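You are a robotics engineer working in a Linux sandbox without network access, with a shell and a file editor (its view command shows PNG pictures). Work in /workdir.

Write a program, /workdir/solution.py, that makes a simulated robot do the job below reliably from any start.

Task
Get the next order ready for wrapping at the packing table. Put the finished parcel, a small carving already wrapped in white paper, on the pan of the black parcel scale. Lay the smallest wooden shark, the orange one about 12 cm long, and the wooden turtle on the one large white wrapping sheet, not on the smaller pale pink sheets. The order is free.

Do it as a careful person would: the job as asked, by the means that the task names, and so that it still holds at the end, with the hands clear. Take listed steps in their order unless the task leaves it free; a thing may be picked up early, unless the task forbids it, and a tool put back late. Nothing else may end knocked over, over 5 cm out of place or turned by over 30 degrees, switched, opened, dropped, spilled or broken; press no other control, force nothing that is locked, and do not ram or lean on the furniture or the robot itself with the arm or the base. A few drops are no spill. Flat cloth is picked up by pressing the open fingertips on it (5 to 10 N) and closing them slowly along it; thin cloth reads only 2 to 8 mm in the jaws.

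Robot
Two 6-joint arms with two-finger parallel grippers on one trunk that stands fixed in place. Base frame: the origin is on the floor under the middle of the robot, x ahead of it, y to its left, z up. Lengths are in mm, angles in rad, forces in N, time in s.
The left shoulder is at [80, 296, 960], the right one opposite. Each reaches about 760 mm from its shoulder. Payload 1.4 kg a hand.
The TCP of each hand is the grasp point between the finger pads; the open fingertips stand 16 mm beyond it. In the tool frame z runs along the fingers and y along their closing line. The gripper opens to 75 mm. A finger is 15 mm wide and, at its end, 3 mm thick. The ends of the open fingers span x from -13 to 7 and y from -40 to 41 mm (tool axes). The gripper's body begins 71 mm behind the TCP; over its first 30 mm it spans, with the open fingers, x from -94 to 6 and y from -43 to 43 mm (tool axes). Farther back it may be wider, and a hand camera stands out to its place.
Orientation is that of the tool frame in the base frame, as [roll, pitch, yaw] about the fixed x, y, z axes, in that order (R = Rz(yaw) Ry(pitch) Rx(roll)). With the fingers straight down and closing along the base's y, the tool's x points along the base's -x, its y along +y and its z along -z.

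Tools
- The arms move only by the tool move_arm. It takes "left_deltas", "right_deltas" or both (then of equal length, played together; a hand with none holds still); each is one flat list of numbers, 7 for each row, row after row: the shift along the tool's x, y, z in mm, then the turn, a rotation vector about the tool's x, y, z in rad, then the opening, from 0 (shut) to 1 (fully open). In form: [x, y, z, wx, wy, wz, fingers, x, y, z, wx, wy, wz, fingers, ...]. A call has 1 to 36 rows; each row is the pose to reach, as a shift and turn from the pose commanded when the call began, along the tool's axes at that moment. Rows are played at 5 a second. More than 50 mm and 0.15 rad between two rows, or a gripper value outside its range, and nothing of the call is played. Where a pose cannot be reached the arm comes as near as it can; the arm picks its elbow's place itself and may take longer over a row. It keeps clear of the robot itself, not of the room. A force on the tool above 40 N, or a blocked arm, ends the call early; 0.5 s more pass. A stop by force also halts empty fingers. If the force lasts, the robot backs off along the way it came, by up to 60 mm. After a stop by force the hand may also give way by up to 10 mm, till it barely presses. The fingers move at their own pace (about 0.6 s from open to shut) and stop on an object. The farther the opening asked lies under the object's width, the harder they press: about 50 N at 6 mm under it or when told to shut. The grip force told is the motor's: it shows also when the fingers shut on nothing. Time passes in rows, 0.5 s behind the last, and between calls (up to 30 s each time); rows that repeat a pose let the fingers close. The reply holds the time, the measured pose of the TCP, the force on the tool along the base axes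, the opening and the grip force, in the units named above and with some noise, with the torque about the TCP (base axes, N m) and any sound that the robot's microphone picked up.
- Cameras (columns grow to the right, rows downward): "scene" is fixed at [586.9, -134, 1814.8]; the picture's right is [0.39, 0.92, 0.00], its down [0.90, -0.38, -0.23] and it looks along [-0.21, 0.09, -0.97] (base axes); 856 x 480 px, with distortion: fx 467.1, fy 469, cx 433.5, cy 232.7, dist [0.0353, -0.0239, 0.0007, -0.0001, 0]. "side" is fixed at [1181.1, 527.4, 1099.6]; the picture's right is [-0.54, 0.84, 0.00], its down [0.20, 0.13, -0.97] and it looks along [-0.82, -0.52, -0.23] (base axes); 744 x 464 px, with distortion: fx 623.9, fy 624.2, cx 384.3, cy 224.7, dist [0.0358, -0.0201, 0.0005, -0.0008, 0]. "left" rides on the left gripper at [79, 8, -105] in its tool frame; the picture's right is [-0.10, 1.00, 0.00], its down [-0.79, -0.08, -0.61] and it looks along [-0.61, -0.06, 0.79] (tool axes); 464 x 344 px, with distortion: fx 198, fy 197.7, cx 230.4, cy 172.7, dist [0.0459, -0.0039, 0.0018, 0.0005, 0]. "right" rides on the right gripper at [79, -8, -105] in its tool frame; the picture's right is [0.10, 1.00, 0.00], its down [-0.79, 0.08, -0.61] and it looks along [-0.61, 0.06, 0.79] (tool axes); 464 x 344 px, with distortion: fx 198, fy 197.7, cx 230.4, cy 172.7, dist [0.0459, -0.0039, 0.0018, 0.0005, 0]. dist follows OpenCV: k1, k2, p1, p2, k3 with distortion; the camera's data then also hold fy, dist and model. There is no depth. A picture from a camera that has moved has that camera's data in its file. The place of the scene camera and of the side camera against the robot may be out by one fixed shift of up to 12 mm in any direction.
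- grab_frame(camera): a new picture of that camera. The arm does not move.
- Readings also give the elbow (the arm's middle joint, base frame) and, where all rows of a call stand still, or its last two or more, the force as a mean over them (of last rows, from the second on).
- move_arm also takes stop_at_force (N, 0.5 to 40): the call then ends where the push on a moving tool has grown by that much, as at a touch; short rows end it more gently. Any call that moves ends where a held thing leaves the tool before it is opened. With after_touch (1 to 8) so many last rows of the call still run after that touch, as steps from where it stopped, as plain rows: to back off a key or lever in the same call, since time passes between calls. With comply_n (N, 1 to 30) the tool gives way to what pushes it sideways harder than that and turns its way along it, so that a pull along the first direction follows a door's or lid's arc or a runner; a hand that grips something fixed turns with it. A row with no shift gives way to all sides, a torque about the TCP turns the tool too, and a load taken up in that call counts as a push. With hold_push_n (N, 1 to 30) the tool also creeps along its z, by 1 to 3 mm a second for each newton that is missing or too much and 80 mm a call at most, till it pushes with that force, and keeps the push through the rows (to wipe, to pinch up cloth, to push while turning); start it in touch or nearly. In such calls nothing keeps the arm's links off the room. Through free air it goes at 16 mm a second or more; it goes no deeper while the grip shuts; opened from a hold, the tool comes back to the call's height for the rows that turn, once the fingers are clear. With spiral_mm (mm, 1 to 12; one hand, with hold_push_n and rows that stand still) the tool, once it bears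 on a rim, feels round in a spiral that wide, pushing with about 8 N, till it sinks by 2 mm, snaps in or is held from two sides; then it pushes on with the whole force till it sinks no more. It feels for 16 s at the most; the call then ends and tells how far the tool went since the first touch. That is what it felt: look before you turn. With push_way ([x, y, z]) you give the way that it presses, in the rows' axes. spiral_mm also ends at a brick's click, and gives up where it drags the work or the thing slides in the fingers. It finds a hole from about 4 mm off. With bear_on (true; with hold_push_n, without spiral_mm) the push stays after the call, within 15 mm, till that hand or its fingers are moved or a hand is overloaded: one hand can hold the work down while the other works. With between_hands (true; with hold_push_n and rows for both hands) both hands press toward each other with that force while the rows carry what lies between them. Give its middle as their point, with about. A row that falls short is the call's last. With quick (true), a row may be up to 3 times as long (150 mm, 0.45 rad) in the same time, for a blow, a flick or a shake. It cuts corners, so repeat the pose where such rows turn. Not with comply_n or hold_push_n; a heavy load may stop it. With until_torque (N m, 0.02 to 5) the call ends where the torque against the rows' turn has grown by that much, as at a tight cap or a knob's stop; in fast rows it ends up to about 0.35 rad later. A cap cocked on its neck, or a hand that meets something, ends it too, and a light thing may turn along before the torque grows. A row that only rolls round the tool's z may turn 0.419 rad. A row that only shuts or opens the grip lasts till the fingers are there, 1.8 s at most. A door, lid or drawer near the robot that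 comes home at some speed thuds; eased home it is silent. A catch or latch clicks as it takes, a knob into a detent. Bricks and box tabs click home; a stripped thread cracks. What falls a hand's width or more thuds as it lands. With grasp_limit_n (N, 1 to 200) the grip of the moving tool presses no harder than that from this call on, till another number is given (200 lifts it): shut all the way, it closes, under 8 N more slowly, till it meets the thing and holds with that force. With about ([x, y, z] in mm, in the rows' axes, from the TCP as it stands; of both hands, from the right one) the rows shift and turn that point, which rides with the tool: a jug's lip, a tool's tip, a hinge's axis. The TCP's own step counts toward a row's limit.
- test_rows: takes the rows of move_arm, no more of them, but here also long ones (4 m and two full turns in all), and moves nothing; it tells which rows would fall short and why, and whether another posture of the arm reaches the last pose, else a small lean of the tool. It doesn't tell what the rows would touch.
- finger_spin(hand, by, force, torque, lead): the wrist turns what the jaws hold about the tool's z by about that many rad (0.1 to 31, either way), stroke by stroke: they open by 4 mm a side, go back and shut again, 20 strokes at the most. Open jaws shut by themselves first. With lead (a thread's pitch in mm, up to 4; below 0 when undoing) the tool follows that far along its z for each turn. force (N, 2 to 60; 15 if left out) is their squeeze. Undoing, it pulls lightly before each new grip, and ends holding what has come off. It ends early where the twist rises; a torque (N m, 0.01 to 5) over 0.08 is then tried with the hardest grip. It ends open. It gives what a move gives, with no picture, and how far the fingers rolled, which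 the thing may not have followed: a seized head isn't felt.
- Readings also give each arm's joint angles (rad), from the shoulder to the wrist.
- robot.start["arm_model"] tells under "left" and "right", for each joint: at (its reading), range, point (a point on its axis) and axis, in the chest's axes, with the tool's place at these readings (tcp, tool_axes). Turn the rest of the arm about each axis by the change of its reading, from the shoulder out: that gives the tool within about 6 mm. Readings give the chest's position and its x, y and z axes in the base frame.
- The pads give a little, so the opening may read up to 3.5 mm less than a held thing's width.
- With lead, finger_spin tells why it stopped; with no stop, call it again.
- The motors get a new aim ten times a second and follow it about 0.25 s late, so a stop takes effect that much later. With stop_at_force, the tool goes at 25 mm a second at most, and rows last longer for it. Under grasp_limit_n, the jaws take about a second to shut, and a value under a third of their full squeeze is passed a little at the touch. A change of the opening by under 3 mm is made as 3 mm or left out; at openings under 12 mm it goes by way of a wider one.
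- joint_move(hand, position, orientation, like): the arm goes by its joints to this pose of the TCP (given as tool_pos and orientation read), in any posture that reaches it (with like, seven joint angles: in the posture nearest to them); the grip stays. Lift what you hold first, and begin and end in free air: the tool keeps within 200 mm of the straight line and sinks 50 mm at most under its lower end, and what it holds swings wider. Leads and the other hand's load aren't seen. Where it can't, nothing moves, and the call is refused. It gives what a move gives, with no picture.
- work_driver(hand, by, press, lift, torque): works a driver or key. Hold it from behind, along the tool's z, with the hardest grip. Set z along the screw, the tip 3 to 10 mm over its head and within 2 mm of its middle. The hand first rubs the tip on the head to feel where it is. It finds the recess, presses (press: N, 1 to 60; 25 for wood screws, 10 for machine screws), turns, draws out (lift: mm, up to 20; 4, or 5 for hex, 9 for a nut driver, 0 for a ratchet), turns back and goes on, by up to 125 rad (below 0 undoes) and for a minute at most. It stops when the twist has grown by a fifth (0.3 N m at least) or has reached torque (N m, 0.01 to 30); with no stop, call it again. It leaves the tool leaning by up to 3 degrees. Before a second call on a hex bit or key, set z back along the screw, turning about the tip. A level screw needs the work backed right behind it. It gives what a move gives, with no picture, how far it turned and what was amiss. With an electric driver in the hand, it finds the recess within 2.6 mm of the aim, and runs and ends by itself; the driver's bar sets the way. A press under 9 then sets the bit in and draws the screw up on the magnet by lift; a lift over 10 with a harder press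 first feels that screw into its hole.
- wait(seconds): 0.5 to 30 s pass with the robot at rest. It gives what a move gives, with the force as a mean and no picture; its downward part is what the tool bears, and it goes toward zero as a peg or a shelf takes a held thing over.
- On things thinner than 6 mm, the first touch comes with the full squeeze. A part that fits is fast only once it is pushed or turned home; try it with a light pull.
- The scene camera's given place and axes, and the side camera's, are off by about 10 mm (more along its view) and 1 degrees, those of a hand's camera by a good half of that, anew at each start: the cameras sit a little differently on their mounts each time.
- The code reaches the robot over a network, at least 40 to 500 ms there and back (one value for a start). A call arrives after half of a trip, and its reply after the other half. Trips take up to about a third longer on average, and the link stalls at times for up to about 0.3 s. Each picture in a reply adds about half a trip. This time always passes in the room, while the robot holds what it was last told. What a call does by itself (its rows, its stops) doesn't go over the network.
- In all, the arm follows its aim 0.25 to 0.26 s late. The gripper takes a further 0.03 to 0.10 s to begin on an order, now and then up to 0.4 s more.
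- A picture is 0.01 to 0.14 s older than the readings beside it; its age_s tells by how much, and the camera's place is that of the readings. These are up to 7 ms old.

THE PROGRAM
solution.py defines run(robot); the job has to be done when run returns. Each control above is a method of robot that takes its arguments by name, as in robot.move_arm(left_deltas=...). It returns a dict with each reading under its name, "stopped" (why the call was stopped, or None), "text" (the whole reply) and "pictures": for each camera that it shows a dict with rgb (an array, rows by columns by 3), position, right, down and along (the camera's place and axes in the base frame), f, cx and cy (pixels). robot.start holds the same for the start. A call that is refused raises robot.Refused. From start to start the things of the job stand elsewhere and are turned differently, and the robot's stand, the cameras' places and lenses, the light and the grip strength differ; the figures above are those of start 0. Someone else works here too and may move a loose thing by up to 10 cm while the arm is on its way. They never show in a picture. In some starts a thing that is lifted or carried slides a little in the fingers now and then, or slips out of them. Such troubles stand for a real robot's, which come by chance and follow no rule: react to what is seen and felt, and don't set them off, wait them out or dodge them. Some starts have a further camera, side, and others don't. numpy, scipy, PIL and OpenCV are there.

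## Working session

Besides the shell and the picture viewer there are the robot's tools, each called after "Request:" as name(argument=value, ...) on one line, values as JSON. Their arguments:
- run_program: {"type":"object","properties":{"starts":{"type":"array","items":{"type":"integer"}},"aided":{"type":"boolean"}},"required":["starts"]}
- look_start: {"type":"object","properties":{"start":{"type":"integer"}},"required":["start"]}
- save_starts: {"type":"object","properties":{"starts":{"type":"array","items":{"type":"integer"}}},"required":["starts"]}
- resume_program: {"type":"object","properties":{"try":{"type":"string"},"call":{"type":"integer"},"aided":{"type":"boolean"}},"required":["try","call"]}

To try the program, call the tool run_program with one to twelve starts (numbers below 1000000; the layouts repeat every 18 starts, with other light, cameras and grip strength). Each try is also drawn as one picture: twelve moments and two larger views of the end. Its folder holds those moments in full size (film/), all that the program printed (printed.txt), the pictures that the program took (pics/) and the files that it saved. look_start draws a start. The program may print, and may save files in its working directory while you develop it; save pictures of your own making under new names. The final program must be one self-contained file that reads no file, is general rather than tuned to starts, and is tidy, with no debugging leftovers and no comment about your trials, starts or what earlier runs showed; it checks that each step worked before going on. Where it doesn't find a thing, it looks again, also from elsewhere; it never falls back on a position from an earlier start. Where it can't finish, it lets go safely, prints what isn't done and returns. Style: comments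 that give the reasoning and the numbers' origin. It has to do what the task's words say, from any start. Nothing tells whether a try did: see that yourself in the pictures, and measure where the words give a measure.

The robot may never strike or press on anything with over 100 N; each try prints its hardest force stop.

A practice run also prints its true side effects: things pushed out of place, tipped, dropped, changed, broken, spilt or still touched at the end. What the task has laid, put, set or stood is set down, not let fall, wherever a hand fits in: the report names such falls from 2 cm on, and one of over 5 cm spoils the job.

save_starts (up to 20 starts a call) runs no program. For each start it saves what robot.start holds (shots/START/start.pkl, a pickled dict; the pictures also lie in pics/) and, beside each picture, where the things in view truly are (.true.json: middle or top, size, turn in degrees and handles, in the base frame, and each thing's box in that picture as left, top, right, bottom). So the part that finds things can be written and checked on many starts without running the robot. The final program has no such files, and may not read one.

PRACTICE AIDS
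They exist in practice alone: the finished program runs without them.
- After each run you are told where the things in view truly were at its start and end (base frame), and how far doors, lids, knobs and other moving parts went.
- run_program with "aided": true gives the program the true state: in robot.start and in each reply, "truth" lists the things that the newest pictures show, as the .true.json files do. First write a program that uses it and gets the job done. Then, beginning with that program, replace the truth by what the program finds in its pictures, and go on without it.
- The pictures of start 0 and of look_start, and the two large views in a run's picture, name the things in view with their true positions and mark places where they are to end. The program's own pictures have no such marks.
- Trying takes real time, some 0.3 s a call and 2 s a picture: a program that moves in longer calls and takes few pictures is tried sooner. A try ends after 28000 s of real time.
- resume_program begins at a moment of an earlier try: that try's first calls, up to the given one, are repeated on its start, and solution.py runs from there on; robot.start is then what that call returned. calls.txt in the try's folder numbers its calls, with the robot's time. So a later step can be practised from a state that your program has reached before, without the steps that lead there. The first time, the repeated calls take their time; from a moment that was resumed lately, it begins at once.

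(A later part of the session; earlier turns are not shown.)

```bash
cd /workdir && cat src/30_fit.py src/40_table.py
```

```text
# ---------------------------------------------------------------- fitting outlines

@dataclass
class Doubt:
    """How far a camera's height (mm) and tilt (rad) may be out, and how much less of an outline will do."""
    height: float
    tilt: float
    lenience: float = 0.0


SCENE_DOUBT = Doubt(10, 0.02)           # the scene camera is out by about 10 mm and 1 degree,
HAND_DOUBT = Doubt(12, 0.05)            # a hand by up to a centimetre and 2 to 6 degrees
# Where a thing is expected, or has just been seen, there is little to mistake for it.
AIM_DOUBT = Doubt(12, 0.05, 0.1)
TRACK_DOUBT = Doubt(6, 0.02, 0.25)


@dataclass(order=True)
class Fit:
    """A pose, and the share of the outline that lies on edges there."""
    share: float
    pose: Pose = field(compare=False)


def rim(parts, pose, view, spacing):
    """Points of these parts that lie on their outline in this view, and the outward normals in the picture."""
    eye = pose.local(view.camera.at)
    angles = np.linspace(0, 2 * np.pi, 28, endpoint=False)[:, None, None]
    hulls, points, normals, owners = [], [], [], []
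    for number, part in enumerate(parts):
        # Scaled to a unit ball, an ellipsoid's rim is the circle that the eye's tangents touch.
        towards = unit((eye - part[:, :3]) / part[:, 3:])
        across = unit(np.cross(towards, [0.36, 0.48, 0.8]))
        rims = part[:, :3] + part[:, 3:] * (np.cos(angles) * across + np.sin(angles) * np.cross(towards, across))
        rims = rims.reshape(-1, 3)
        flat = view.flat(pose.place(rims)) * view.focal
        order = cv2.convexHull(flat.astype(np.float32), returnPoints=False)[:, 0]
        order = np.r_[order, order[0]]
        sides = np.diff(flat[order], axis=0)
        run = np.r_[0, np.cumsum(np.linalg.norm(sides, axis=1))]
        steps = np.linspace(0, run[-1], int(np.clip(run[-1] / spacing, 4, 200)), endpoint=False)
        outward = unit(sides[:, ::-1] * [1, -1])
        hulls.append((outward, (outward * flat[order[:-1]]).sum(axis=1)))
        points.append(np.stack([np.interp(steps, run, column) for column in rims[order].T], axis=1))
        normals.append(outward[np.searchsorted(run, steps, side="right") - 1])
        owners.append(np.full(len(steps), number))
    points, normals, owners = map(np.concatenate, (points, normals, owners))
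    flat = view.flat(pose.place(points)) * view.focal
    free = np.ones(len(points), bool)
    for number, (outward, reach) in enumerate(hulls):
        # Where two parts share a stretch of outline, the earlier one keeps it.
        free &= (flat @ outward.T - reach).max(axis=1) > np.where(owners > number, 0.3, -0.3)
    return points[free], normals[free]


def outline(shape, pose, view, spacing=3.0):
    """The rim of the shape and of its windows, with a point every so many pixels."""
    points, normals = rim(shape.parts, pose, view, spacing)
    if shape.windows:
        inner, inward = rim(shape.windows, pose, view, spacing)
        points, normals = np.r_[points, inner], np.r_[normals, -inward]
    return points, normals


def edges_near(shape, view, pixels, normals, reach):
    """How far along each normal the shape's edge lies (pixels), and how clear it is (0 to 1)."""
    offsets = np.arange(-reach - 1.5, reach + 1.6, 0.5)
    profiles = view.cues(shape, pixels[:, None] + offsets[:, None] * normals[:, None])
    step = (profiles[..., :-6] - profiles[..., 6:]).max(axis=0)      # inside less outside, 3 pixels apart
    offsets = offsets[3:-3]
    # A faint edge close by beats a strong one far off.
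    best = (np.tanh(step / 2) * np.exp(-0.5 * (offsets / reach) ** 2)).argmax(axis=1)
    around = np.maximum(step, 0) ** 3 * (np.abs(offsets - offsets[best, None]) <= 1.5) + 1e-12
    return (around @ offsets) / around.sum(axis=1), step[np.arange(len(best)), best].clip(0, 1)


def refine(shape, pose, view, expected, spreads):
    """Fits the outline to the picture, from a pose near the right one.

    The spreads tell how far the pose may be from the expected one: three along
    the base's axes, then three about the thing's own.
    Hidden stretches of the outline count 0.4, neither for nor against the fit.
    """
    swell, share = 0.0, 0.0       # blur makes an outline wider or narrower all round
    stiffness = np.r_[spreads, 0.5] ** -2.0
    close = np.linalg.norm(pose.at - view.camera.at) < 160           # there a millimetre is over a pixel
    for reach in (16, 12) * int(close) + (8, 6, 4, 3, 3, 2.5):
        local, normals = outline(shape, pose, view)
        points = pose.place(local)
        pixels = view.project(points)
        seen = (sample(view.clear, pixels + 2 * normals) > 0.99) & (sample(view.clear, pixels - 2 * normals) > 0.99)
        if seen.sum() < max(15, 0.4 * len(seen)):
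            return Fit(0.0, pose)
        points, pixels, normals = points[seen], pixels[seen], normals[seen]
        miss, clearness = edges_near(shape, view, pixels + swell * normals, normals, reach)
        share = (np.sum(clearness * (np.abs(miss) < 1.5)) + 0.4 * np.sum(~seen)) / len(seen)
        by_shift = np.stack([((view.project(points + axis) - pixels) * normals).sum(axis=1) for axis in np.eye(3)], axis=1)
        slopes = np.c_[by_shift, np.cross(points - pose.at, by_shift) @ pose.axes, np.ones(len(points))]
        wanted = np.r_[expected.at - pose.at, turn_of(pose.axes.T @ expected.axes), -swell]
        change = np.zeros(7)
        for _ in range(4):
            # Neighbouring points err alike, so each counts as good to 1.5 pixels only.
            weights = clearness / (1 + ((miss - slopes @ change) / (reach / 3)) ** 2) / 1.5 ** 2
            change = np.linalg.solve(slopes.T * weights @ slopes + np.diag(stiffness),
                                     slopes.T * weights @ miss + stiffness * wanted)
        pose = Pose(pose.at + change[:3], pose.axes @ turn(change[3:6]))
        swell += change[6]
    # A fit that has to strain the height or tilt has probably caught a wrong edge.
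    return Fit(share - 0.015 * np.sum(stiffness[:6] * wanted[:6] ** 2), pose)


def search(shape, view, near, radius, yaws, count):
    """The level poses round a point whose outlines best follow edges in the picture, best first."""
    pitch, half = shape.radius / 20, 30           # cells of the plan view, and half a pattern in cells
    level = near[2] + shape.height / 3
    dx, dy = (pitch * np.arange(-cells, cells + 1) for cells in (radius / pitch * np.ones(2)).astype(int) + half)
    pixels = view.project(level_grid(near[0] + dx, near[1] + dy, level))
    plans = ndimage.gaussian_filter(view.cues(shape, pixels), (0, 1, 1))
    slopes = np.stack(np.gradient(plans, axis=(1, 2)), axis=-1) * -3
    seen = ndimage.minimum_filter(sample(view.clear, pixels), 5)
    outwards = np.float32(unit(slopes) * (np.tanh(np.linalg.norm(slopes, axis=-1)) * seen)[..., None])
    scores = []
    for yaw in yaws:
        pose = Pose(near, turn(yaw * UP))
        points, normals = outline(shape, pose, view, pitch * view.focal[0] / np.linalg.norm(near - view.camera.at))
        flat = view.flat(pose.place(points))
        spots = view.on_level(flat, level)
        along = view.on_level(flat + 1e-3 * normals[:, ::-1] * [-1, 1], level) - spots
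        cells = np.rint((spots - near)[:, :2] / pitch).clip(-half, half).astype(int) + half
        pattern = np.zeros((2 * half + 1, 2 * half + 1, 2), np.float32)
        np.add.at(pattern, tuple(cells.T), unit(along[:, 1::-1] * [-1, 1]) / len(cells))
        scores.append(np.max([cv2.matchTemplate(outward, pattern, cv2.TM_CCORR) for outward in outwards], axis=0))
    best_yaw, score = np.argmax(scores, axis=0), np.max(scores, axis=0)
    peaks = np.argwhere((score == ndimage.maximum_filter(score, 7)) & (score >= 0.6 * score.max()))
    peaks = peaks[np.argsort(-score[tuple(peaks.T)])[:count]]
    return [Pose(near + [dx[i + half], dy[j + half], 0], turn(yaws[best_yaw[i, j]] * UP)) for i, j in peaks]


def find(thing, view, near, radius, doubt, yaw=None):
    """The fits of the thing that are good enough, within the radius of a point on what it lies on.

    Without a yaw the thing may lie any way round.
    """
    spreads = [30, 30, doubt.height, doubt.tilt, doubt.tilt, 0.3]
    fits = []
    for shape in thing.shapes:
        if yaw is None:
            # Head and tail are easily mistaken in the rough search, so both ways are tried.
            roughs = search(shape, view, near, radius, np.arange(0, 360, 10) * DEG, 5 * len(shape.cues))
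            guesses, areas = [], [(rough.at, shape.radius / 3, rough.yaw + flip) for rough in roughs for flip in (0, np.pi)]
        else:
            guesses, areas = [Pose(near, turn(yaw * UP))], [(near, radius, yaw)]
        for at, within, middle in areas:
            guesses += search(shape, view, at, within, middle + np.arange(-12, 13, 4) * DEG, 2 + len(shape.cues))
        fits += [refine(shape, guess, view, guess, spreads) for guess in guesses]
    return [fit for fit in fits if fit.share > thing.least_share[view.close] - doubt.lenience]


# ---------------------------------------------------------------- the table

CELL = 3.0                                                  # about a pixel of the scene camera
XS, YS = np.arange(220, 1000, CELL), np.arange(-600, 750, CELL)      # a little more than the arms reach
MIDDLE, EXTENT = np.array([570.0, 90.0, TABLE_Z]), np.array([330, 590])      # of where things are looked for
HEAP_HEIGHT = 65.0                # of the big carvings that are not in the order
CARTON_HEIGHT = 275.0             # the big carton stands along the cloth's right edge,
CARTON_GAP = 38.0                 # this far from it


def largest_patch(mask, least_width):
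    """The largest piece of the mask, without what is narrower than so many mm."""
    disc = cv2.getStructuringElement(cv2.MORPH_ELLIPSE, (int(least_width / CELL) | 1,) * 2)
    labels, _ = ndimage.label(cv2.morphologyEx(mask.astype(np.uint8), cv2.MORPH_OPEN, disc))
    return labels == 1 + np.bincount(labels.ravel(), minlength=2)[1:].argmax()


def hull_of(cells):
    """The mask of the convex hull of these cells (row, column)."""
    mask = np.zeros((len(XS), len(YS)), np.uint8)
    if len(cells):
        cv2.fillConvexPoly(mask, cv2.convexHull(np.rint(cells[:, ::-1]).astype(np.int32)), 1)
    return mask > 0


def depth_in(mask):
    """For each cell, how far inside the mask it lies (mm); below 0 outside."""
    if not mask.any():
        return np.full(mask.shape, -1000.0)
    return CELL * (ndimage.distance_transform_edt(mask) - ndimage.distance_transform_edt(~mask))


def dullness(view, pose):
    """How much it speaks against a parcel there that its top is no brighter than the cloth round it.

    The outline alone also suits the grey strip along the table's edge and the end of the scale.
    """
    steps = np.linspace(-1, 1, 15)
    top = sample(view.light, view.project(pose.place(level_grid(50 * steps, 18 * steps, PARCEL.height))))
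    around = sample(view.light, view.project(pose.at + level_grid(110 * steps, 110 * steps, 0)))
    cloth = max(np.percentile(around, 75), -0.35)          # on the scale there is little of it near
    return np.interp(np.median(top) - cloth, [-1, -0.5, -0.02, 0.05], [1, 0.15, 0.15, 0])


class Table:
    """A plan of the table from one picture: the cloth, the sheet, the things and what is in the way.

    The plan is drawn where the camera puts things; `shift` leads from there to
    where the hands find them.
    """

    def __init__(self, view, doubt, earlier=None):
        self.shift = np.zeros(3)
        self.level = TABLE_Z          # the table's height by the readings of the hand that has last looked
        pixels = view.project(level_grid(XS, YS, TABLE_Z))
        seen = sample(view.clear, pixels) > 0.99
        light, red = sample(view.light, pixels), cv2.GaussianBlur(sample(view.red, pixels), (0, 0), 1.5)
        # The floor, the cartons and the scale are all darker than the cloth by over a quarter.
        pale = seen & (light > np.percentile(light[seen], 80) - 0.3)
        cloth_red = np.median(red[pale])
        cloth = largest_patch(pale & (red < cloth_red + 0.1), 20)
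        self.top = depth_in(hull_of(np.argwhere(cloth)))
        self.sheet = self.white_sheet(cloth, 0.2 * light - red)
        # A parcel can hide too much of the scale's outline; then the last look at the scale holds.
        self.poses = {SCALE: earlier.poses[SCALE]} if earlier and SCALE in earlier.poses else {}
        self.find_scale(view, doubt)
        self.find_order(view, doubt)
        # Seen aslant, the top of the heap lies beside its foot, so both heights are drawn.
        high_red = sample(view.red, view.project(level_grid(XS, YS, TABLE_Z + HEAP_HEIGHT / 2)))
        heap = (np.maximum(red, high_red) > cloth_red + 0.2) & (self.top > 45)
        self.obstacles = {thing: self.obstacle(thing, pose) for thing, pose in self.poses.items()}
        for depth, _ in self.obstacles.values():
            heap &= depth < -25
        self.obstacles["heap"] = depth_in(ndimage.binary_opening(heap)), TABLE_Z + HEAP_HEIGHT
        self.obstacles["carton"] = depth_in(self.carton(cloth)), TABLE_Z + CARTON_HEIGHT
        if earlier:
            self.shift = earlier.shift

    @staticmethod
    def white_sheet(cloth, whiteness):
        """The depth inside the largest white patch, or None.  The pink sheets are redder and smaller."""
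        if not cloth.any():
            return None
        whiteness = cv2.GaussianBlur(whiteness, (0, 0), 2)
        # The sheet covers between a sixth and a half of the cloth in view.
        white = cloth & (whiteness > np.percentile(whiteness[cloth], [45, 92]).mean())
        sheet = hull_of(np.argwhere(largest_patch(ndimage.binary_fill_holes(white), 70)))
        return depth_in(sheet) if 250 ** 2 < sheet.sum() * CELL ** 2 < 420 ** 2 else None      # it is 280 x 430

    def carton(self, cloth):
        rows = cloth.any(axis=1)
        if not rows.any():
            return cloth
        right_edge = np.percentile(YS[cloth[rows].argmax(axis=1)], 20)
        if SCALE in self.poses:   # a shadow can cut off the cloth's edge, which lies 2 cm beyond the scale
            right_edge = min(right_edge, self.poses[SCALE].place(SCALE.footprint)[:, 1].min() - 15)
        near_edge = np.percentile(XS[cloth[:, cloth.any(axis=0)].argmax(axis=0)], 30)
        return (XS[:, None] > near_edge + 30) & (YS < right_edge - CARTON_GAP)

    def find_scale(self, view, doubt):
        """The scale stands at a corner of the cloth and hides that corner, so it counts as part of the table."""
        fits = [fit for fit in find(SCALE, view, MIDDLE, EXTENT, doubt) if self.inside(fit.pose.at) > -65]
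        if fits:
            scale = max(fits).pose
            self.poses[SCALE] = Pose.lying(*scale.at[:2], scale.yaw)
        if SCALE in self.poses:
            corners = self.cells(self.poses[SCALE].place(SCALE.footprint))
            self.top = depth_in(hull_of(np.r_[np.argwhere(self.top > 0), corners]))

    def find_order(self, view, doubt):
        """Looks on the table alone: beyond it lie other carvings, dark boxes and the white arms."""
        if self.top.max() <= 0:
            return
        room = view.hull(level_grid(XS, YS, TABLE_Z)[self.top > -60])
        view.clear *= cv2.fillConvexPoly(np.zeros_like(view.clear), room, 1)
        for thing in ORDER:
            fits = [fit for fit in find(thing, view, MIDDLE, EXTENT, doubt) if self.bears(fit.pose, TABLE_Z)]
            if SCALE in self.poses:
                pan = self.poses[SCALE].place(PAN)
                fits += [fit for fit in find(thing, view, pan, 130, doubt) if self.bears(fit.pose, pan[2])]
            if thing is PARCEL:
                fits = [Fit(fit.share - dullness(view, fit.pose), fit.pose) for fit in fits]
            if fits and max(fits).share > thing.least_share[view.close]:
                pose = max(fits).pose
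                self.poses[thing] = Pose.lying(*pose.at[:2], pose.yaw, self.floor_at(pose.at))

    def bears(self, pose, level):
        """Whether a thing could lie there at that height.  At the scale's rim either height will do."""
        around = pose.at + 15 * np.array([[1, 1, 0], [1, -1, 0], [-1, 1, 0], [-1, -1, 0]])
        return self.inside(pose.at) > -15 and level in map(self.floor_at, around)

    def inside(self, point):
        """How far inside the table's edge a point lies."""
        return self.read(self.top, point[None])[0]

    def cells(self, points):
        return (points[..., :2] - self.shift[:2] - [XS[0], YS[0]]) / CELL

    def read(self, plan, points):
        """A map's values under these points."""
        cells = self.cells(points)
        return ndimage.map_coordinates(plan, [cells[..., 0], cells[..., 1]], order=1, mode="nearest")

    def obstacle(self, thing, pose):
        return depth_in(hull_of(self.cells(pose.place(thing.footprint)))), pose.at[2] + thing.height

    def where(self, thing):
        return self.poses[thing].shifted(self.shift)

    def enter(self, thing, pose):
        """Notes where a hand has seen a thing."""
        self.poses[thing] = pose.shifted(-self.shift)
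        self.obstacles[thing] = self.obstacle(thing, pose)
        if thing is not SCALE:
            self.level = TABLE_Z + pose.at[2] - self.floor_at(pose.at)

    def floor_at(self, point):
        """The height on which a thing lies there."""
        on_scale = SCALE in self.poses and (np.abs(self.where(SCALE).local(point)[:2]) < SCALE.footprint.max(axis=0)[:2]).all()
        return TABLE_Z + PAN[2] * on_scale

    def gaps(self, points, radii, but):
        """The least gap between each set of balls and all that stands on the table, but for some things."""
        gaps = [np.maximum(-self.read(depth, points), points[..., 2] - top) - radii
                for key, (depth, top) in self.obstacles.items() if key not in but]
        return np.min(gaps, axis=(0, -1))

    def in_place(self, thing):
        if thing not in self.poses:
            return False
        pose = self.where(thing)
        if thing is PARCEL:       # the pan is 140 mm square and the parcel 120 long
            return SCALE in self.poses and np.linalg.norm(self.where(SCALE).local(pose.at)[:2] - PAN[:2]) < 30
        return self.sheet is not None and self.read(self.sheet, pose.place(thing.footprint)).min() > 0
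```

```bash
cd /workdir && cat src/50_arm.py src/60_plan.py
```

```text
# ---------------------------------------------------------------- the arms
#
# A stance of a hand is x, y, z of the TCP, then yaw, lean and roll.  With all
# three at 0 the fingers point down and close along y, the camera behind them.
# Lean tips the fingers forward about their closing line, which adds reach.

DOWN = np.diag([-1.0, 1.0, -1.0])
# Out of the scene camera's way, and with the gripper's body above the carton.
PARKED = {"left": np.array([170, 535, 1000, 65 * DEG, 0, 0]), "right": np.array([255, -410, 1000, -20 * DEG, 0, 0])}
# The hand as balls (x, y, z, radius in the tool's frame): finger bases and rail, camera, wrist.
HAND = np.array([*[[x, y, z, 4] for x, z in product((-90, -42, 2), (-59, -81)) for y in (-70, 70)],
                 [79, 0, -105, 26], [-44, 0, -166, 42]], float)


class Setback(Exception):
    """A step has not worked; the hand lets go, and the table is looked at anew."""


class Slip(Setback):
    """The hand has lost what it held."""


def axes_of(stances):
    angles = stances[..., 3:] * [1, -1, 1]
    return Rotation.from_euler("ZYX", angles.reshape(-1, 3)).as_matrix().reshape(*angles.shape, 3) @ DOWN


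def pose_of(stance):
    return Pose(stance[:3], axes_of(stance))


def carried(stances, points):
    """Where points of the tool's frame are in each of these stances."""
    return stances[..., None, :3] + points @ np.swapaxes(axes_of(stances), -1, -2)


def raised(stances, height):
    return stances + [0, 0, height, 0, 0, 0]


def drawn_back(stances, height):
    """Back along the fingers till so much higher: what lay between them stays in the camera's view."""
    along = axes_of(stances)[..., 2]
    return stances + np.concatenate([along * height / along[..., 2:], 0 * along], axis=-1)


class Arm:
    """One arm.  Its joints are soft, so every move is reckoned from where it was last read."""

    def __init__(self, robot, side):
        self.robot, self.side = robot, side
        self.shoulder = np.array(robot.start["chest position"], float) + [60, 300 if side == "left" else -300, 0]
        self.opening = 1.0
        self.held = None
        self.slant = np.eye(3)              # how the readings are tilted against the true hand
        self.eye, self.eye_share = None, 0.35      # the camera in the tool's frame, and how well that is known
        self.note(robot.start)

    def note(self, reply):
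        axes = Rotation.from_euler("xyz", reply[f"{self.side}_orientation"]).as_matrix()
        self.reading = Pose(np.array(reply[f"{self.side}_tool_pos"], float), axes)
        self.width = reply[f"{self.side}_grip_width"]

    @property
    def pose(self):
        return Pose(self.reading.at, self.slant.T @ self.reading.axes)

    @property
    def stance(self):
        angles = Rotation.from_matrix(self.pose.axes @ DOWN).as_euler("ZYX") * [1, -1, 1]
        return self.unwound(np.r_[self.reading.at, angles])

    def unwound(self, stances):
        """The same stances, their yaw within half a turn of the way the arm points."""
        out = stances[..., :2] - self.shoulder[:2]
        bearing = np.arctan2(out[..., 1], out[..., 0])
        stances = stances.astype(float)
        stances[..., 3] = bearing + wrap(stances[..., 3] - bearing)
        return stances

    def slack(self, stances):
        """How far each stance is from the nearest limit of the arm (mm; a rad counts 200).

        Lengths and ranges are those of robot.start["arm_model"].
        """
        axes = self.slant @ axes_of(stances)
        wrist = stances[..., :3] - axes @ [44, 0, 166.3] - self.shoulder
        radius = np.hypot(wrist[..., 0], wrist[..., 1])
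        outward = wrist * [1, 1, 0] / radius[..., None]
        fingers = axes[..., 2]
        pitch = np.arctan2(-fingers[..., 2], (fingers * outward).sum(axis=-1))
        sideways = np.arcsin((fingers * np.cross(UP, outward)).sum(axis=-1).clip(-1, 1))
        under = -np.sin(pitch)[..., None] * outward - np.cos(pitch)[..., None] * UP
        spin = np.arctan2((under * axes[..., 1]).sum(axis=-1), (under * axes[..., 0]).sum(axis=-1))
        ahead, above = radius - 20 - 74 * np.cos(pitch), wrist[..., 2] + 74 * np.sin(pitch)
        span, upper, fore = np.hypot(ahead, above), 264.0, 252.3
        droop = np.arccos(((span ** 2 + fore ** 2 - upper ** 2) / (2 * span * fore)).clip(-1, 1))
        nod = pitch + np.arctan2(above, ahead) - droop - 0.24
        # Nearer than 180 mm to the shoulder's axis the camera would meet the arm's foot.
        near = np.hypot(*np.moveaxis(stances[..., :2] - self.shoulder[:2], -1, 0)) - 180
        return np.min([upper + fore - span, near, 200 * (1.536 - np.abs(nod)),
                       200 * (1.5 - np.abs(sideways)), 200 * (2.059 - np.abs(spin))], axis=0)

    def play(self, poses, **options):
        """Moves through these poses of the readings, one a row."""
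        steps = [self.reading.inverse() @ pose for pose in poses]
        rows = [float(number) for step in steps for number in (*step.at, *turn_of(step.axes), self.opening)]
        try:
            reply = self.robot.move_arm(**{f"{self.side}_deltas": rows}, **options)
        except self.robot.Refused as refusal:
            raise Setback(f"a move was refused: {refusal}") from refusal
        self.note(reply)
        if self.held and (self.width < 0.5 * self.held.width or "left the tool" in (reply["stopped"] or "")):
            self.held = None
            raise Slip("it slipped out of the fingers")
        if reply["stopped"]:
            raise Setback(reply["stopped"])

    def move(self, goal, pace=35, leg=400):
        """Goes straight to a stance, at `pace` mm a row, taking a new reading every `leg` mm."""
        start, goal = self.stance, self.unwound(goal)
        rows = int(max(np.linalg.norm((goal - start)[:3]) / pace, np.abs(goal - start)[3:].sum() / 0.12)) + 1
        done = 0
        for part in np.array_split(np.arange(rows), -(-rows // min(20, int(leg / pace)))):
            done += len(part)
            stances = np.linspace(self.stance, start + (goal - start) * done / rows, len(part) + 1)[1:]
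            poses = [Pose(stance[:3], self.slant @ axes_of(stance)) for stance in stances]
            self.play(poses + poses[-1:])

    def trim(self, goal, within):
        """Makes up for what friction leaves short: ahead of the hand, across it and in height.

        What is near enough is left alone, for a joint that turns back sticks
        at first, and the others then carry the hand off sideways.
        """
        level = turn(goal[3] * UP)
        for _ in range(4):
            short = (goal[:3] - self.reading.at) @ level
            short[np.abs(short) <= within] = 0
            if not short.any():
                return
            steps = np.linspace(0, level @ short, int(np.linalg.norm(short) / 10) + 2)
            self.play([self.reading.shifted(step) for step in (*steps[1:], steps[-1])])

    def settle(self, goal, within, pace=15):
        self.move(goal, pace)
        self.trim(goal, within)

    def set_fingers(self, opening, rows=3, **options):
        self.opening = opening
        self.play([self.reading] * rows, **options)

    def touch_down(self, expected):
        """Sinks in small steps till the readings fall behind, and takes that push off again.

        5 mm behind is a push of about 4 N.  Well above the expected height, friction
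        is the likelier cause, which holds the arm back by up to 12 mm.
        """
        behind = 0.0
        for _ in range(45):
            before = self.reading.at[2]
            self.play([self.reading.shifted(-3 * UP)] * 2)
            sunk = before - self.reading.at[2]
            behind = 0.0 if sunk > 2 else behind + 3 - sunk
            if behind > (5 if self.reading.at[2] < expected + 6 else 14):
                self.play([self.reading.shifted((behind + 3) * UP)] * 2)
                return
        raise Setback("nothing was felt under the hand")

    def look(self):
        """A picture of the hand's camera, the hand itself marked as hiding the room."""
        view = View(self.robot.grab_frame(camera=self.side)["pictures"][self.side], close=True)
        view.clear[2 * len(view.clear) // 3:] = 0              # the gripper's body fills the lowest third
        if self.opening == 1 and self.width > 73:
            self.find_fingers(view)
        view.camera = self.pose @ (self.eye or self.reading.inverse() @ view.camera)
        for part in FINGERS.parts:
            shut = np.sign(part[0, 1]) * (75 - self.width) / 2
            view.hide(self.pose.place(part[:, :3] - [0, shut, 0]), 3)
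        return view

    def find_fingers(self, view):
        """The camera sits some mm off its given place; the open fingers in its picture tell how."""
        points, normals = outline(FINGERS, self.reading, view, 5)
        seen = sample(view.clear, view.project(self.reading.place(points)) + [0, 15]) > 0.99
        shifts = np.array(list(product(np.arange(-20, 21, 2.0), repeat=3)))
        pixels = view.project(self.reading.place(points[seen] + shifts[:, None]))
        steps = view.cues(FINGERS, pixels - 2 * normals[seen]) - view.cues(FINGERS, pixels + 2 * normals[seen])
        guess = self.reading @ Pose(shifts[np.tanh(steps[0]).mean(axis=1).argmax()], np.eye(3))
        fit = refine(FINGERS, guess, view, self.reading, [10, 10, 10, 0.008, 0.008, 0.008])
        if fit.share > self.eye_share:
            self.eye, self.eye_share = fit.pose.inverse() @ view.camera, fit.share

    def sight(self, thing, expected, tracking=False):
        """Where the hand's camera shows a thing near the expected pose, or None.

        Things lie level, so a tilt that is seen is the hand's, and is noted as that.
        """
        view = self.look()
        if tracking:
            fits = [fit for fit in find(thing, view, expected.at, 15, TRACK_DOUBT, expected.yaw)
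                    if np.linalg.norm(fit.pose.at - expected.at) < 15]
        else:                     # the scene camera is out by up to 5 cm, and someone may have moved it by 10 more
            fits = (find(thing, view, expected.at, 50, AIM_DOUBT, expected.yaw)
                    or find(thing, view, expected.at, 150, HAND_DOUBT))
        if not fits:
            return None
        seen = max(fits).pose
        tilt = turn(np.cross(UP, seen.axes[:, 2]))
        self.slant = self.slant @ tilt
        level = Pose(self.reading.at + (seen.at - self.reading.at) @ tilt, tilt.T @ seen.axes)
        return Pose(level.at, turn(level.yaw * UP))


# ---------------------------------------------------------------- planning
#
# Each choice is the cheapest of many candidates.  A cost of 1 is a small
# drawback; what cannot be done costs IMPOSSIBLE.

IMPOSSIBLE = 1e4
HOVER = 95.0                      # over the grip: high enough to clear the heap and see 10 cm all round
CARRY = 30.0                      # things are carried low, so that a slip does no harm


def short_of(values, wanted, least):
    """The cost of having less room than wanted: 9 at the least that will do."""
    return (3 * np.maximum(wanted - values, 0) / (wanted - least)) ** 2 + IMPOSSIBLE * (values < least)


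def fingertips(opening):
    half = 37.5 * opening + 2
    return np.array([[x, side * y, z, 3] for x, y, z in ((-5, half, 14), (5, half, 14), (-20, half + 6, -11), (4, half + 6, -11))
                     for side in (1, -1)], float)


def hardship(arm, table, stances, balls, but):
    """The cost of stances near the arm's limits, or that bring the hand or these balls near something."""
    cost = short_of(arm.slack(stances), 50, 6)
    if table is not None:
        balls = np.r_[HAND, balls]
        points = carried(stances, balls[:, :3])
        cost += short_of(table.gaps(points, balls[:, 3], but), 30, -6)
        cost += short_of((points[..., 2] - balls[:, 3])[..., :len(HAND)].min(axis=-1) - table.level, 35, 10)
    return cost


def grip_stances(thing, along, twist, lean, roll):
    """Stances in the thing's frame: the fingers' axis through its waist, the lower tip just off the table."""
    z = thing.tip_height + 16 * np.cos(lean) + 6.5 * np.abs(np.sin(lean)) + 37.5 * thing.opening * np.abs(np.sin(roll))
    stances = np.stack(np.broadcast_arrays(along, 0, 12, twist, lean, roll), axis=-1).astype(float)
    return drawn_back(stances, (z - 12)[..., None])


def on_thing(grips, at, yaw):
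    """Stances given in the frame of a thing that lies there, in the base frame."""
    x, y, cos, sin = grips[..., 0], grips[..., 1], np.cos(yaw), np.sin(yaw)
    return np.stack(np.broadcast_arrays(
        at[..., 0] + x * cos - y * sin, at[..., 1] + x * sin + y * cos, at[..., 2] + grips[..., 2],
        yaw + grips[..., 3], grips[..., 4], grips[..., 5]), axis=-1)


def resting_places(table, thing):
    """Places and yaws where the thing would be as the task wants it, with a cost for each."""
    yaws = np.arange(0, 360, 15) * DEG
    if thing is PARCEL:
        scale = table.where(SCALE)
        # Square to the pan it leaves the most room all round.
        return np.tile(scale.place(PAN), (len(yaws), 1)), scale.yaw + yaws, np.sin(2 * yaws) ** 2
    spots = level_grid(XS, YS, TABLE_Z)[::5, ::5][table.sheet[::5, ::5] > thing.radius] + table.shift
    at, yaws = np.repeat(spots, len(yaws), axis=0), np.tile(yaws, len(spots))
    corners = on_thing(np.c_[thing.footprint, 0 * thing.footprint], at[:, None], yaws[:, None])[..., :3]
    cost = short_of(table.read(table.sheet, corners).min(axis=1), 60, 12)
    cost += short_of(table.gaps(corners, 0, [thing]), 50, 10)
    for other in (SHARK, TURTLE):
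        if other is not thing and other in table.poses and not table.in_place(other):
            away = np.linalg.norm(at - table.where(other).at, axis=1)
            cost += (away.max() - away) / 60                   # leave the near side to the one still to come
    keep = cost < IMPOSSIBLE
    return at[keep], yaws[keep], cost[keep]


def choose_place(arm, table, thing, grip, places):
    """The cost and the stance of the best set-down from this grip."""
    at, yaws, cost = places
    # A thing gripped with some roll settles square between the jaws or rocks level on release.
    stances = arm.unwound(on_thing(grip * [1, 1, 1, 1, 1, 0], at, yaws))
    near = arm.slack(stances) > 0
    if not near.any():
        return IMPOSSIBLE, None
    stances, tips = stances[near], fingertips(thing.opening)
    # The scale is what the parcel is set on, not something to keep off.
    but = (thing, SCALE) if thing is PARCEL else (thing,)
    cost = cost[near] + hardship(arm, table, stances, tips, but) + hardship(arm, table, raised(stances, CARRY), tips, but) / 3
    return cost.min(), stances[cost.argmin()]


def choose_grip(arm, table, thing):
    """The cost of the best way to take the thing and set it down, and the grip in the thing's frame."""
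    pose = table.where(thing)
    along, flip, twist, lean, roll = np.array(list(product(
        thing.grip_at, (0, 180), (0, -7, 7, -14, 14), range(-15, 46, 5), (0, -5, 5, -10, 10, -16, 16, -24, 24)))).T
    grips = grip_stances(thing, along, (flip + twist) * DEG, lean * DEG, roll * DEG)
    stances = arm.unwound(on_thing(grips, pose.at, pose.yaw))
    tips = fingertips(thing.opening)
    cost = ((along - thing.grip_at[0]) / 12) ** 2 + (twist / 5) ** 2 + (lean / 22) ** 2 + (roll / 4) ** 2
    cost += np.abs(stances[:, 3] - arm.stance[3]) / 2          # no needless turn
    under = SCALE if table.floor_at(pose.at) > TABLE_Z else None
    cost += hardship(arm, table, stances, tips, (thing, under))
    for lifted in (raised(stances, CARRY), drawn_back(stances, HOVER)):
        cost += hardship(arm, table, lifted, tips, (thing, under)) / 3
    places = resting_places(table, thing)
    best_cost, best, tried = IMPOSSIBLE / 3, None, set()
    for number in np.argsort(cost):
        if cost[number] >= best_cost:
            break
        if lean[number] not in tried:                          # where it can be set down depends on the lean
            tried.add(lean[number])
            total = cost[number] + choose_place(arm, table, thing, grips[number], places)[0]
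            if total < best_cost:
                best_cost, best = total, grips[number]
    return best_cost, best


def choose_way(arm, table, start, goal, balls, but=(), over_table=False):
    """The cost and the corner of the best way of two straight legs."""
    start, goal = arm.unwound(start), arm.unwound(goal)
    steps = np.arange(-200, 201, 25)
    dx, dy, turned, high = np.array(list(product(steps, steps, (0.5, 0, 1), {0, 0 if over_table else abs(goal[2] - start[2]) / 2}))).T
    corners = np.c_[(start + goal)[:3] / 2 + np.c_[dx, dy, high], start[3:] + turned[:, None] * (goal - start)[3:]]
    ways = np.concatenate([np.linspace(start, corners, 10)[1:], np.linspace(corners, goal, 10)[1:-1]])
    length = np.linalg.norm((corners - start)[:, :3], axis=1) + np.linalg.norm((goal - corners)[:, :3], axis=1)
    cost = hardship(arm, table, ways, balls, but)
    if over_table:                # what slips must not land on the floor
        cost += short_of(table.read(table.top, ways), 70, -15)
    cost = (1 + cost.mean(axis=0)) * (length + 50) / 100 + np.abs(turned - 0.5) / 5 + np.hypot(dx, dy) / 1000
    return cost.min(), corners[cost.argmin()]
```

```bash
cd /workdir && cat src/70_job.py; cat build.sh; cat dev/devwrap.py; cat dev/stress.py
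```

```text
# ---------------------------------------------------------------- the job

SQUEEZE = 22                      # N: ample for some 100 g, and gentle on paper and fins
TRIES = 6                         # for each thing
LOOKOUTS = (("left", 400, 480), ("left", 420, 280), ("left", 400, 90), ("right", 400, -90), ("right", 440, -250))


class Job:
    def __init__(self, robot):
        self.robot = robot
        self.arms = {side: Arm(robot, side) for side in PARKED}
        self.table = None
        self.anchored = False     # whether the scene camera's error has been measured

    def travel(self, arm, goal):
        """Takes an empty hand to a stance in free air."""
        if np.linalg.norm((goal - arm.stance)[:3]) > 40:
            arm.move(choose_way(arm, self.table, arm.stance, goal, fingertips(1))[1])
        arm.move(goal)

    def park(self):
        for side, arm in self.arms.items():
            arm.slant = np.eye(3)
            if np.linalg.norm((PARKED[side] - arm.stance)[:3]) > 25:
                self.travel(arm, PARKED[side])

    def survey(self):
        """Draws the table anew, and sends the hands to look for what the scene camera doesn't show."""
        self.park()
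        view = View(self.robot.grab_frame(camera="scene")["pictures"]["scene"])
        self.table = table = Table(view, SCENE_DOUBT, self.table)
        for side, x, y in LOOKOUTS:
            missing = [thing for thing in (SCALE, *ORDER) if thing not in table.poses]
            if not missing and table.sheet is not None:
                break
            self.travel(self.arms[side], np.array([x, y, TABLE_Z + 220, 0, 5 * DEG, 0]))
            view = self.arms[side].look()
            view.camera = view.camera.shifted(-table.shift)
            closer = Table(view, HAND_DOUBT, table)
            for thing in missing:
                if thing in closer.poses:
                    table.enter(thing, closer.where(thing))
            if table.sheet is None:
                table.sheet = closer.sheet
        self.park()

    def check_scale(self):
        """Finds the scale with the hand's camera.  That also tells the scene camera's error."""
        if SCALE not in self.table.poses:
            raise Setback("the scale is not to be seen")
        arm, expected = self.arms["right"], self.table.where(SCALE)
        if not self.anchored:     # the fingers show best against the pale cloth and sheet, away from the carton
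            self.travel(arm, np.r_[expected.at + [-25, 140, 215], 30 * DEG, 0, 0])
            arm.look()
        self.travel(arm, np.r_[expected.at + [-25, 20, 215], 0, 0, 0])      # the whole scale in view, the hand above the carton
        seen = arm.sight(SCALE, expected)
        if seen is None:
            raise Setback("the hand's camera doesn't show the scale")
        self.table.shift = self.table.shift + (seen.at - expected.at) * [1, 1, 0]
        self.table.enter(SCALE, seen)
        self.anchored = True

    def aim(self, thing):
        """Brings the better placed hand over the thing, and returns that arm and its grip."""
        table = self.table
        plans = [(*choose_grip(arm, table, thing), arm) for arm in self.arms.values()]
        _, grip, arm = min(plans, key=lambda plan: plan[0])
        for number in range(4):
            if grip is None:
                raise Setback("no grip can be reached")
            expected = table.where(thing)
            for height in (HOVER, HOVER + 70):     # from higher up the hand's shade falls elsewhere
                self.travel(arm, drawn_back(on_thing(grip, expected.at, expected.yaw), height))
                seen = arm.sight(thing, expected)
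                if seen:
                    break
            else:
                raise Setback("the hand's camera doesn't show it")
            off, turned = (seen.at - expected.at) * [1, 1, 0], abs(wrap(seen.yaw - expected.yaw))
            if number == 0 and thing is not PARCEL and np.linalg.norm(off) < 30:
                table.shift = table.shift + off    # far from the scale, the camera's error is a little different
            table.enter(thing, seen)
            if number > 0 and np.linalg.norm(off) < 12 and turned < 6 * DEG:
                return arm, grip
            grip = choose_grip(arm, table, thing)[1]
        raise Setback("it doesn't lie still")

    def take(self, arm, thing, grip):
        """Comes down round the thing, looking again on the way, and shuts the fingers."""
        pose = self.table.where(thing)
        arm.opening = thing.opening
        for height in (thing.height + 8, 0):
            goal = on_thing(grip, pose.at, pose.yaw)
            if height:
                arm.settle(drawn_back(goal, height), np.add(thing.leeway, 2))
            else:
                arm.move(raised(goal, 6), pace=10)
                if arm.reading.at[2] > goal[2] + 20:
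                    raise Setback("the fingers came down on something")
                arm.trim(goal, thing.leeway)
            seen = arm.sight(thing, pose, tracking=True)
            # Once the fingers are round the parcel they hide much of it; the grip's width will tell.
            if seen is None and (height or thing is not PARCEL):
                raise Setback("it is no longer where it was")
            pose = seen or pose
        arm.trim(on_thing(grip, pose.at, pose.yaw), thing.leeway)      # too high, the jaws ride up a round back
        miss = pose.local(arm.reading.at) - grip[:3]
        if (np.abs(miss) > np.add(thing.leeway, 5)).any():
            raise Setback("the fingers are not round it")
        arm.set_fingers(0, rows=6, grasp_limit_n=SQUEEZE)
        if abs(arm.width - thing.width) > 9:
            raise Setback(f"the grip is {arm.width:.0f} mm wide, not about {thing.width:.0f}")
        arm.held = thing
        self.table.enter(thing, pose)
        return grip + [miss[0], 0, miss[2], 0, 0, 0]           # the jaws centre it, but only sideways

    def carry(self, arm, thing, grip):
        """Takes the held thing to its place, low over the table and round what stands there."""
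        table = self.table
        _, goal = choose_place(arm, table, thing, grip, resting_places(table, thing))
        if goal is None:
            raise Setback("its place cannot be reached")
        start = arm.stance
        balls = np.r_[fingertips(thing.width / 75), np.c_[pose_of(grip).local(thing.footprint), np.zeros(16)]]
        ways = []
        low, but = (CARRY + 6, (thing, SCALE)) if thing is PARCEL else (CARRY, (thing,))      # the scale is 20 mm high
        for height, cost in ((low, 0), (low + HEAP_HEIGHT, 300)):      # over the top only where there is no way round
            above, over = (raised(end, TABLE_Z + height - table.floor_at(end[:3])) for end in (start, goal))
            way_cost, corner = choose_way(arm, table, above, over, balls, but, over_table=True)
            ways.append((cost + way_cost, above, corner, over))
        _, above, corner, over = min(ways, key=lambda way: way[0])
        arm.settle(above, (20, 20, 6), pace=10)
        for stance in (corner, over):
            arm.move(stance, pace=18, leg=75)
        arm.trim(over, (5, 5, 8))
        arm.move(raised(goal, 10), pace=10)
        return goal[2]

    def let_go(self, arm, expected=TABLE_Z + 25):
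        """Sets down what the hand holds, and draws it back clear of the table."""
        if arm.held:
            arm.touch_down(expected)
            arm.held = None
        if arm.opening == 0 and arm.width > 8:
            arm.set_fingers(min(1.0, (arm.width + 20) / 75))               # no wider, for the tips may touch the sheet
        height = TABLE_Z + HOVER + 20 - arm.reading.at[2]
        if height > 10:
            arm.move(raised(arm.stance, height), pace=15, leg=60)       # straight up, or the tips drag the sheet
        if arm.opening < 1:
            arm.set_fingers(1.0, rows=1)

    def put_in_place(self, thing):
        if thing is PARCEL or not self.anchored and SCALE in self.table.poses:
            self.check_scale()
        if thing not in self.table.poses:
            raise Setback("it is not to be seen")
        if thing is not PARCEL and self.table.sheet is None:
            raise Setback("the white sheet is not to be seen")
        arm, grip = self.aim(thing)
        grip = self.take(arm, thing, grip)
        self.let_go(arm, self.carry(arm, thing, grip))

    def recover(self):
        """Empties both hands and lifts them, whatever has gone wrong."""
        for arm in self.arms.values():
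            for _ in range(3):
                try:
                    self.let_go(arm)
                    break
                except Setback as setback:
                    print(f"{arm.side} hand: {setback}")


def run(robot):
    job = Job(robot)
    tries = dict.fromkeys(ORDER, 0)
    waiting, fallen = list(ORDER), set()
    for _ in range(TRIES * len(ORDER) + 1):
        thing = None
        try:
            job.survey()
            waiting = [thing for thing in ORDER if not job.table.in_place(thing)]
            # What has fallen is laid down anew, even if it fell into its place.
            to_do = [thing for thing in ORDER if (thing in waiting or thing in fallen) and tries[thing] < TRIES]
            if not to_do:
                break
            thing = min(to_do, key=tries.get)
            tries[thing] += 1
            fallen.discard(thing)
            job.put_in_place(thing)
        except Setback as setback:
            print(f"{thing.name if thing else 'looking round'}: {setback}")
            if isinstance(setback, Slip):
                fallen.add(thing)
            job.recover()
    if waiting:
        print("Not done:", ", ".join(f"the {thing.name} is not in its place" for thing in waiting))
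    else:
        print("Done: the parcel is on the scale, the shark and the turtle are on the white sheet.")
#!/bin/bash
cd /workdir
if [ "$1" = dev ]; then cat src/*.py dev/devwrap.py > solution.py
elif [ "$1" = stress ]; then (cat src/*.py; echo "STRESS=$2"; cat dev/stress.py dev/devwrap.py) > solution.py
else cat src/*.py > solution.py; fi
python -c "import ast;ast.parse(open('/workdir/solution.py').read())" && wc -l solution.py


# ---- development log
import pickle as _pk, time as _time, sys as _sys
class _Log:
    def __init__(s,robot):
        s.r=robot; s.start=robot.start; s.Refused=robot.Refused; s.L=[('start',{},robot.start)]; s.N=[]
    def __getattr__(s,n):
        f=getattr(s.r,n)
        def g(*a,**k):
            fr=_sys._getframe(1);st=[]
            while fr and fr.f_code.co_name!='_run':
                if fr.f_code.co_name not in('w','run'): st.append(fr.f_code.co_name)
                fr=fr.f_back
            r=f(*a,**k); r['stack']='<'.join(st[:4]); s.L.append((n,k,r)); return r
        return g
_LOG=[None]
def _plain(x):
    if isinstance(x,Pose): return ('pose',x.at.copy(),x.axes.copy())
    if isinstance(x,Thing): return x.name
    if isinstance(x,Shape): return next((t.name for t in (SCALE,*ORDER) if x in t.shapes),'fingers')
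    if isinstance(x,(list,tuple)): return [_plain(y) for y in x]
    if isinstance(x,(Arm,)): return x.side
    if isinstance(x,(View,Table)): return None
    return x
def _note(*a): _LOG[0].N.append((len(_LOG[0].L)-1,*_plain(a)))
def _wrap(name,after,owner=None):
    f=getattr(owner,name) if owner else globals()[name]
    def w(*a,**k):
        r=f(*a,**k); after(r,*a,**k); return r
    if owner: setattr(owner,name,w)
    else: globals()[name]=w
_wrap('refine',lambda r,th,p,v,*a:_note('refine',th,r.pose,r.share,v.camera))
_wrap('sight',lambda r,s,th,e,*a,**k:_note('sight',s,th,e,r,s.slant.copy(),s.reading,s.eye),Arm)
_wrap('move',lambda r,s,g,*a,**k:_note('move',s,s.unwound(g),s.stance),Arm)
_wrap('choose_grip',lambda r,a,t,th,*x:_note('grip',a,th,r))
_wrap('choose_way',lambda r,a,t,s,g,*x,**k:_note('way',a,s,g,r))
_wrap('survey',lambda r,s,*a:_note('survey',[(t,s.table.where(t)) for t in s.table.poses],s.table.shift),Job)
_run0=run
def _run(robot):
    _LOG[0]=_Log(robot);t=_time.time()
    try: _run0(_LOG[0])
    finally:
        _pk.dump(_LOG[0].L,open('log.pkl','wb'));_pk.dump(_LOG[0].N,open('notes.pkl','wb'))
def run(robot): _run(robot)


# ---- development: lets go of each thing once, somewhere on its way or near its start
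_DONE=set();_RNG=[None];_JOB=[None]
_init0=Job.__init__
def _init(s,robot):
    _init0(s,robot);_JOB[0]=s;_RNG[0]=np.random.default_rng(int(abs(robot.start['left_tool_pos'][0]*10))+int(robot.start['pictures']['scene']['rgb'].sum()%1000))
Job.__init__=_init
_carry0=Job.carry;_move0=Arm.move;_PLAN=[None]
def _carry(s,arm,thing,grip):
    R=_RNG[0];_PLAN[0]=None
    if thing not in _DONE and thing.name in STRESS:
        _DONE.add(thing)
        if R.random()<STRESS[thing.name]:
            t=s.table;p=t.where(thing)
            for _ in range(200):
                a=R.uniform(0,2*np.pi) if thing is not PARCEL or R.random()<.4 else R.uniform(1,2.1);d=R.uniform(50,100)*np.array([np.cos(a),np.sin(a),0]);g=arm.stance+np.r_[d,R.uniform(-.4,.4),0,0]
                pts=p.place(thing.footprint)+d
                if t.gaps(pts,0,[thing])>8 and t.read(t.top,pts).min()>0 and hardship(arm,t,g[None],fingertips(.7),(thing,))[0]<100: break
            else: return _carry0(s,arm,thing,grip)
            arm.move(raised(arm.stance,25),pace=10);arm.move(raised(g,25),pace=15);arm.move(raised(g,10),pace=10);s.let_go(arm,g[2])
            raise Setback(f'TEST shifted by {d[:2].round()}')
        _PLAN[0]=[R.integers(2),R.uniform(.15,1)]
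    return _carry0(s,arm,thing,grip)
Job.carry=_carry
def _move(s,goal,pace=35,leg=400):
    P=_PLAN[0]
    if P and leg==75:
        if P[0]==0:
            _PLAN[0]=None;st=s.stance;_move0(s,st+(s.unwound(goal)-st)*P[1],pace,leg)
            w=s.width;s.held=None;s.set_fingers(min(1,(w+14)/75));raise Slip('TEST let go')
        P[0]-=1
    return _move0(s,goal,pace,leg)
Arm.move=_move
```

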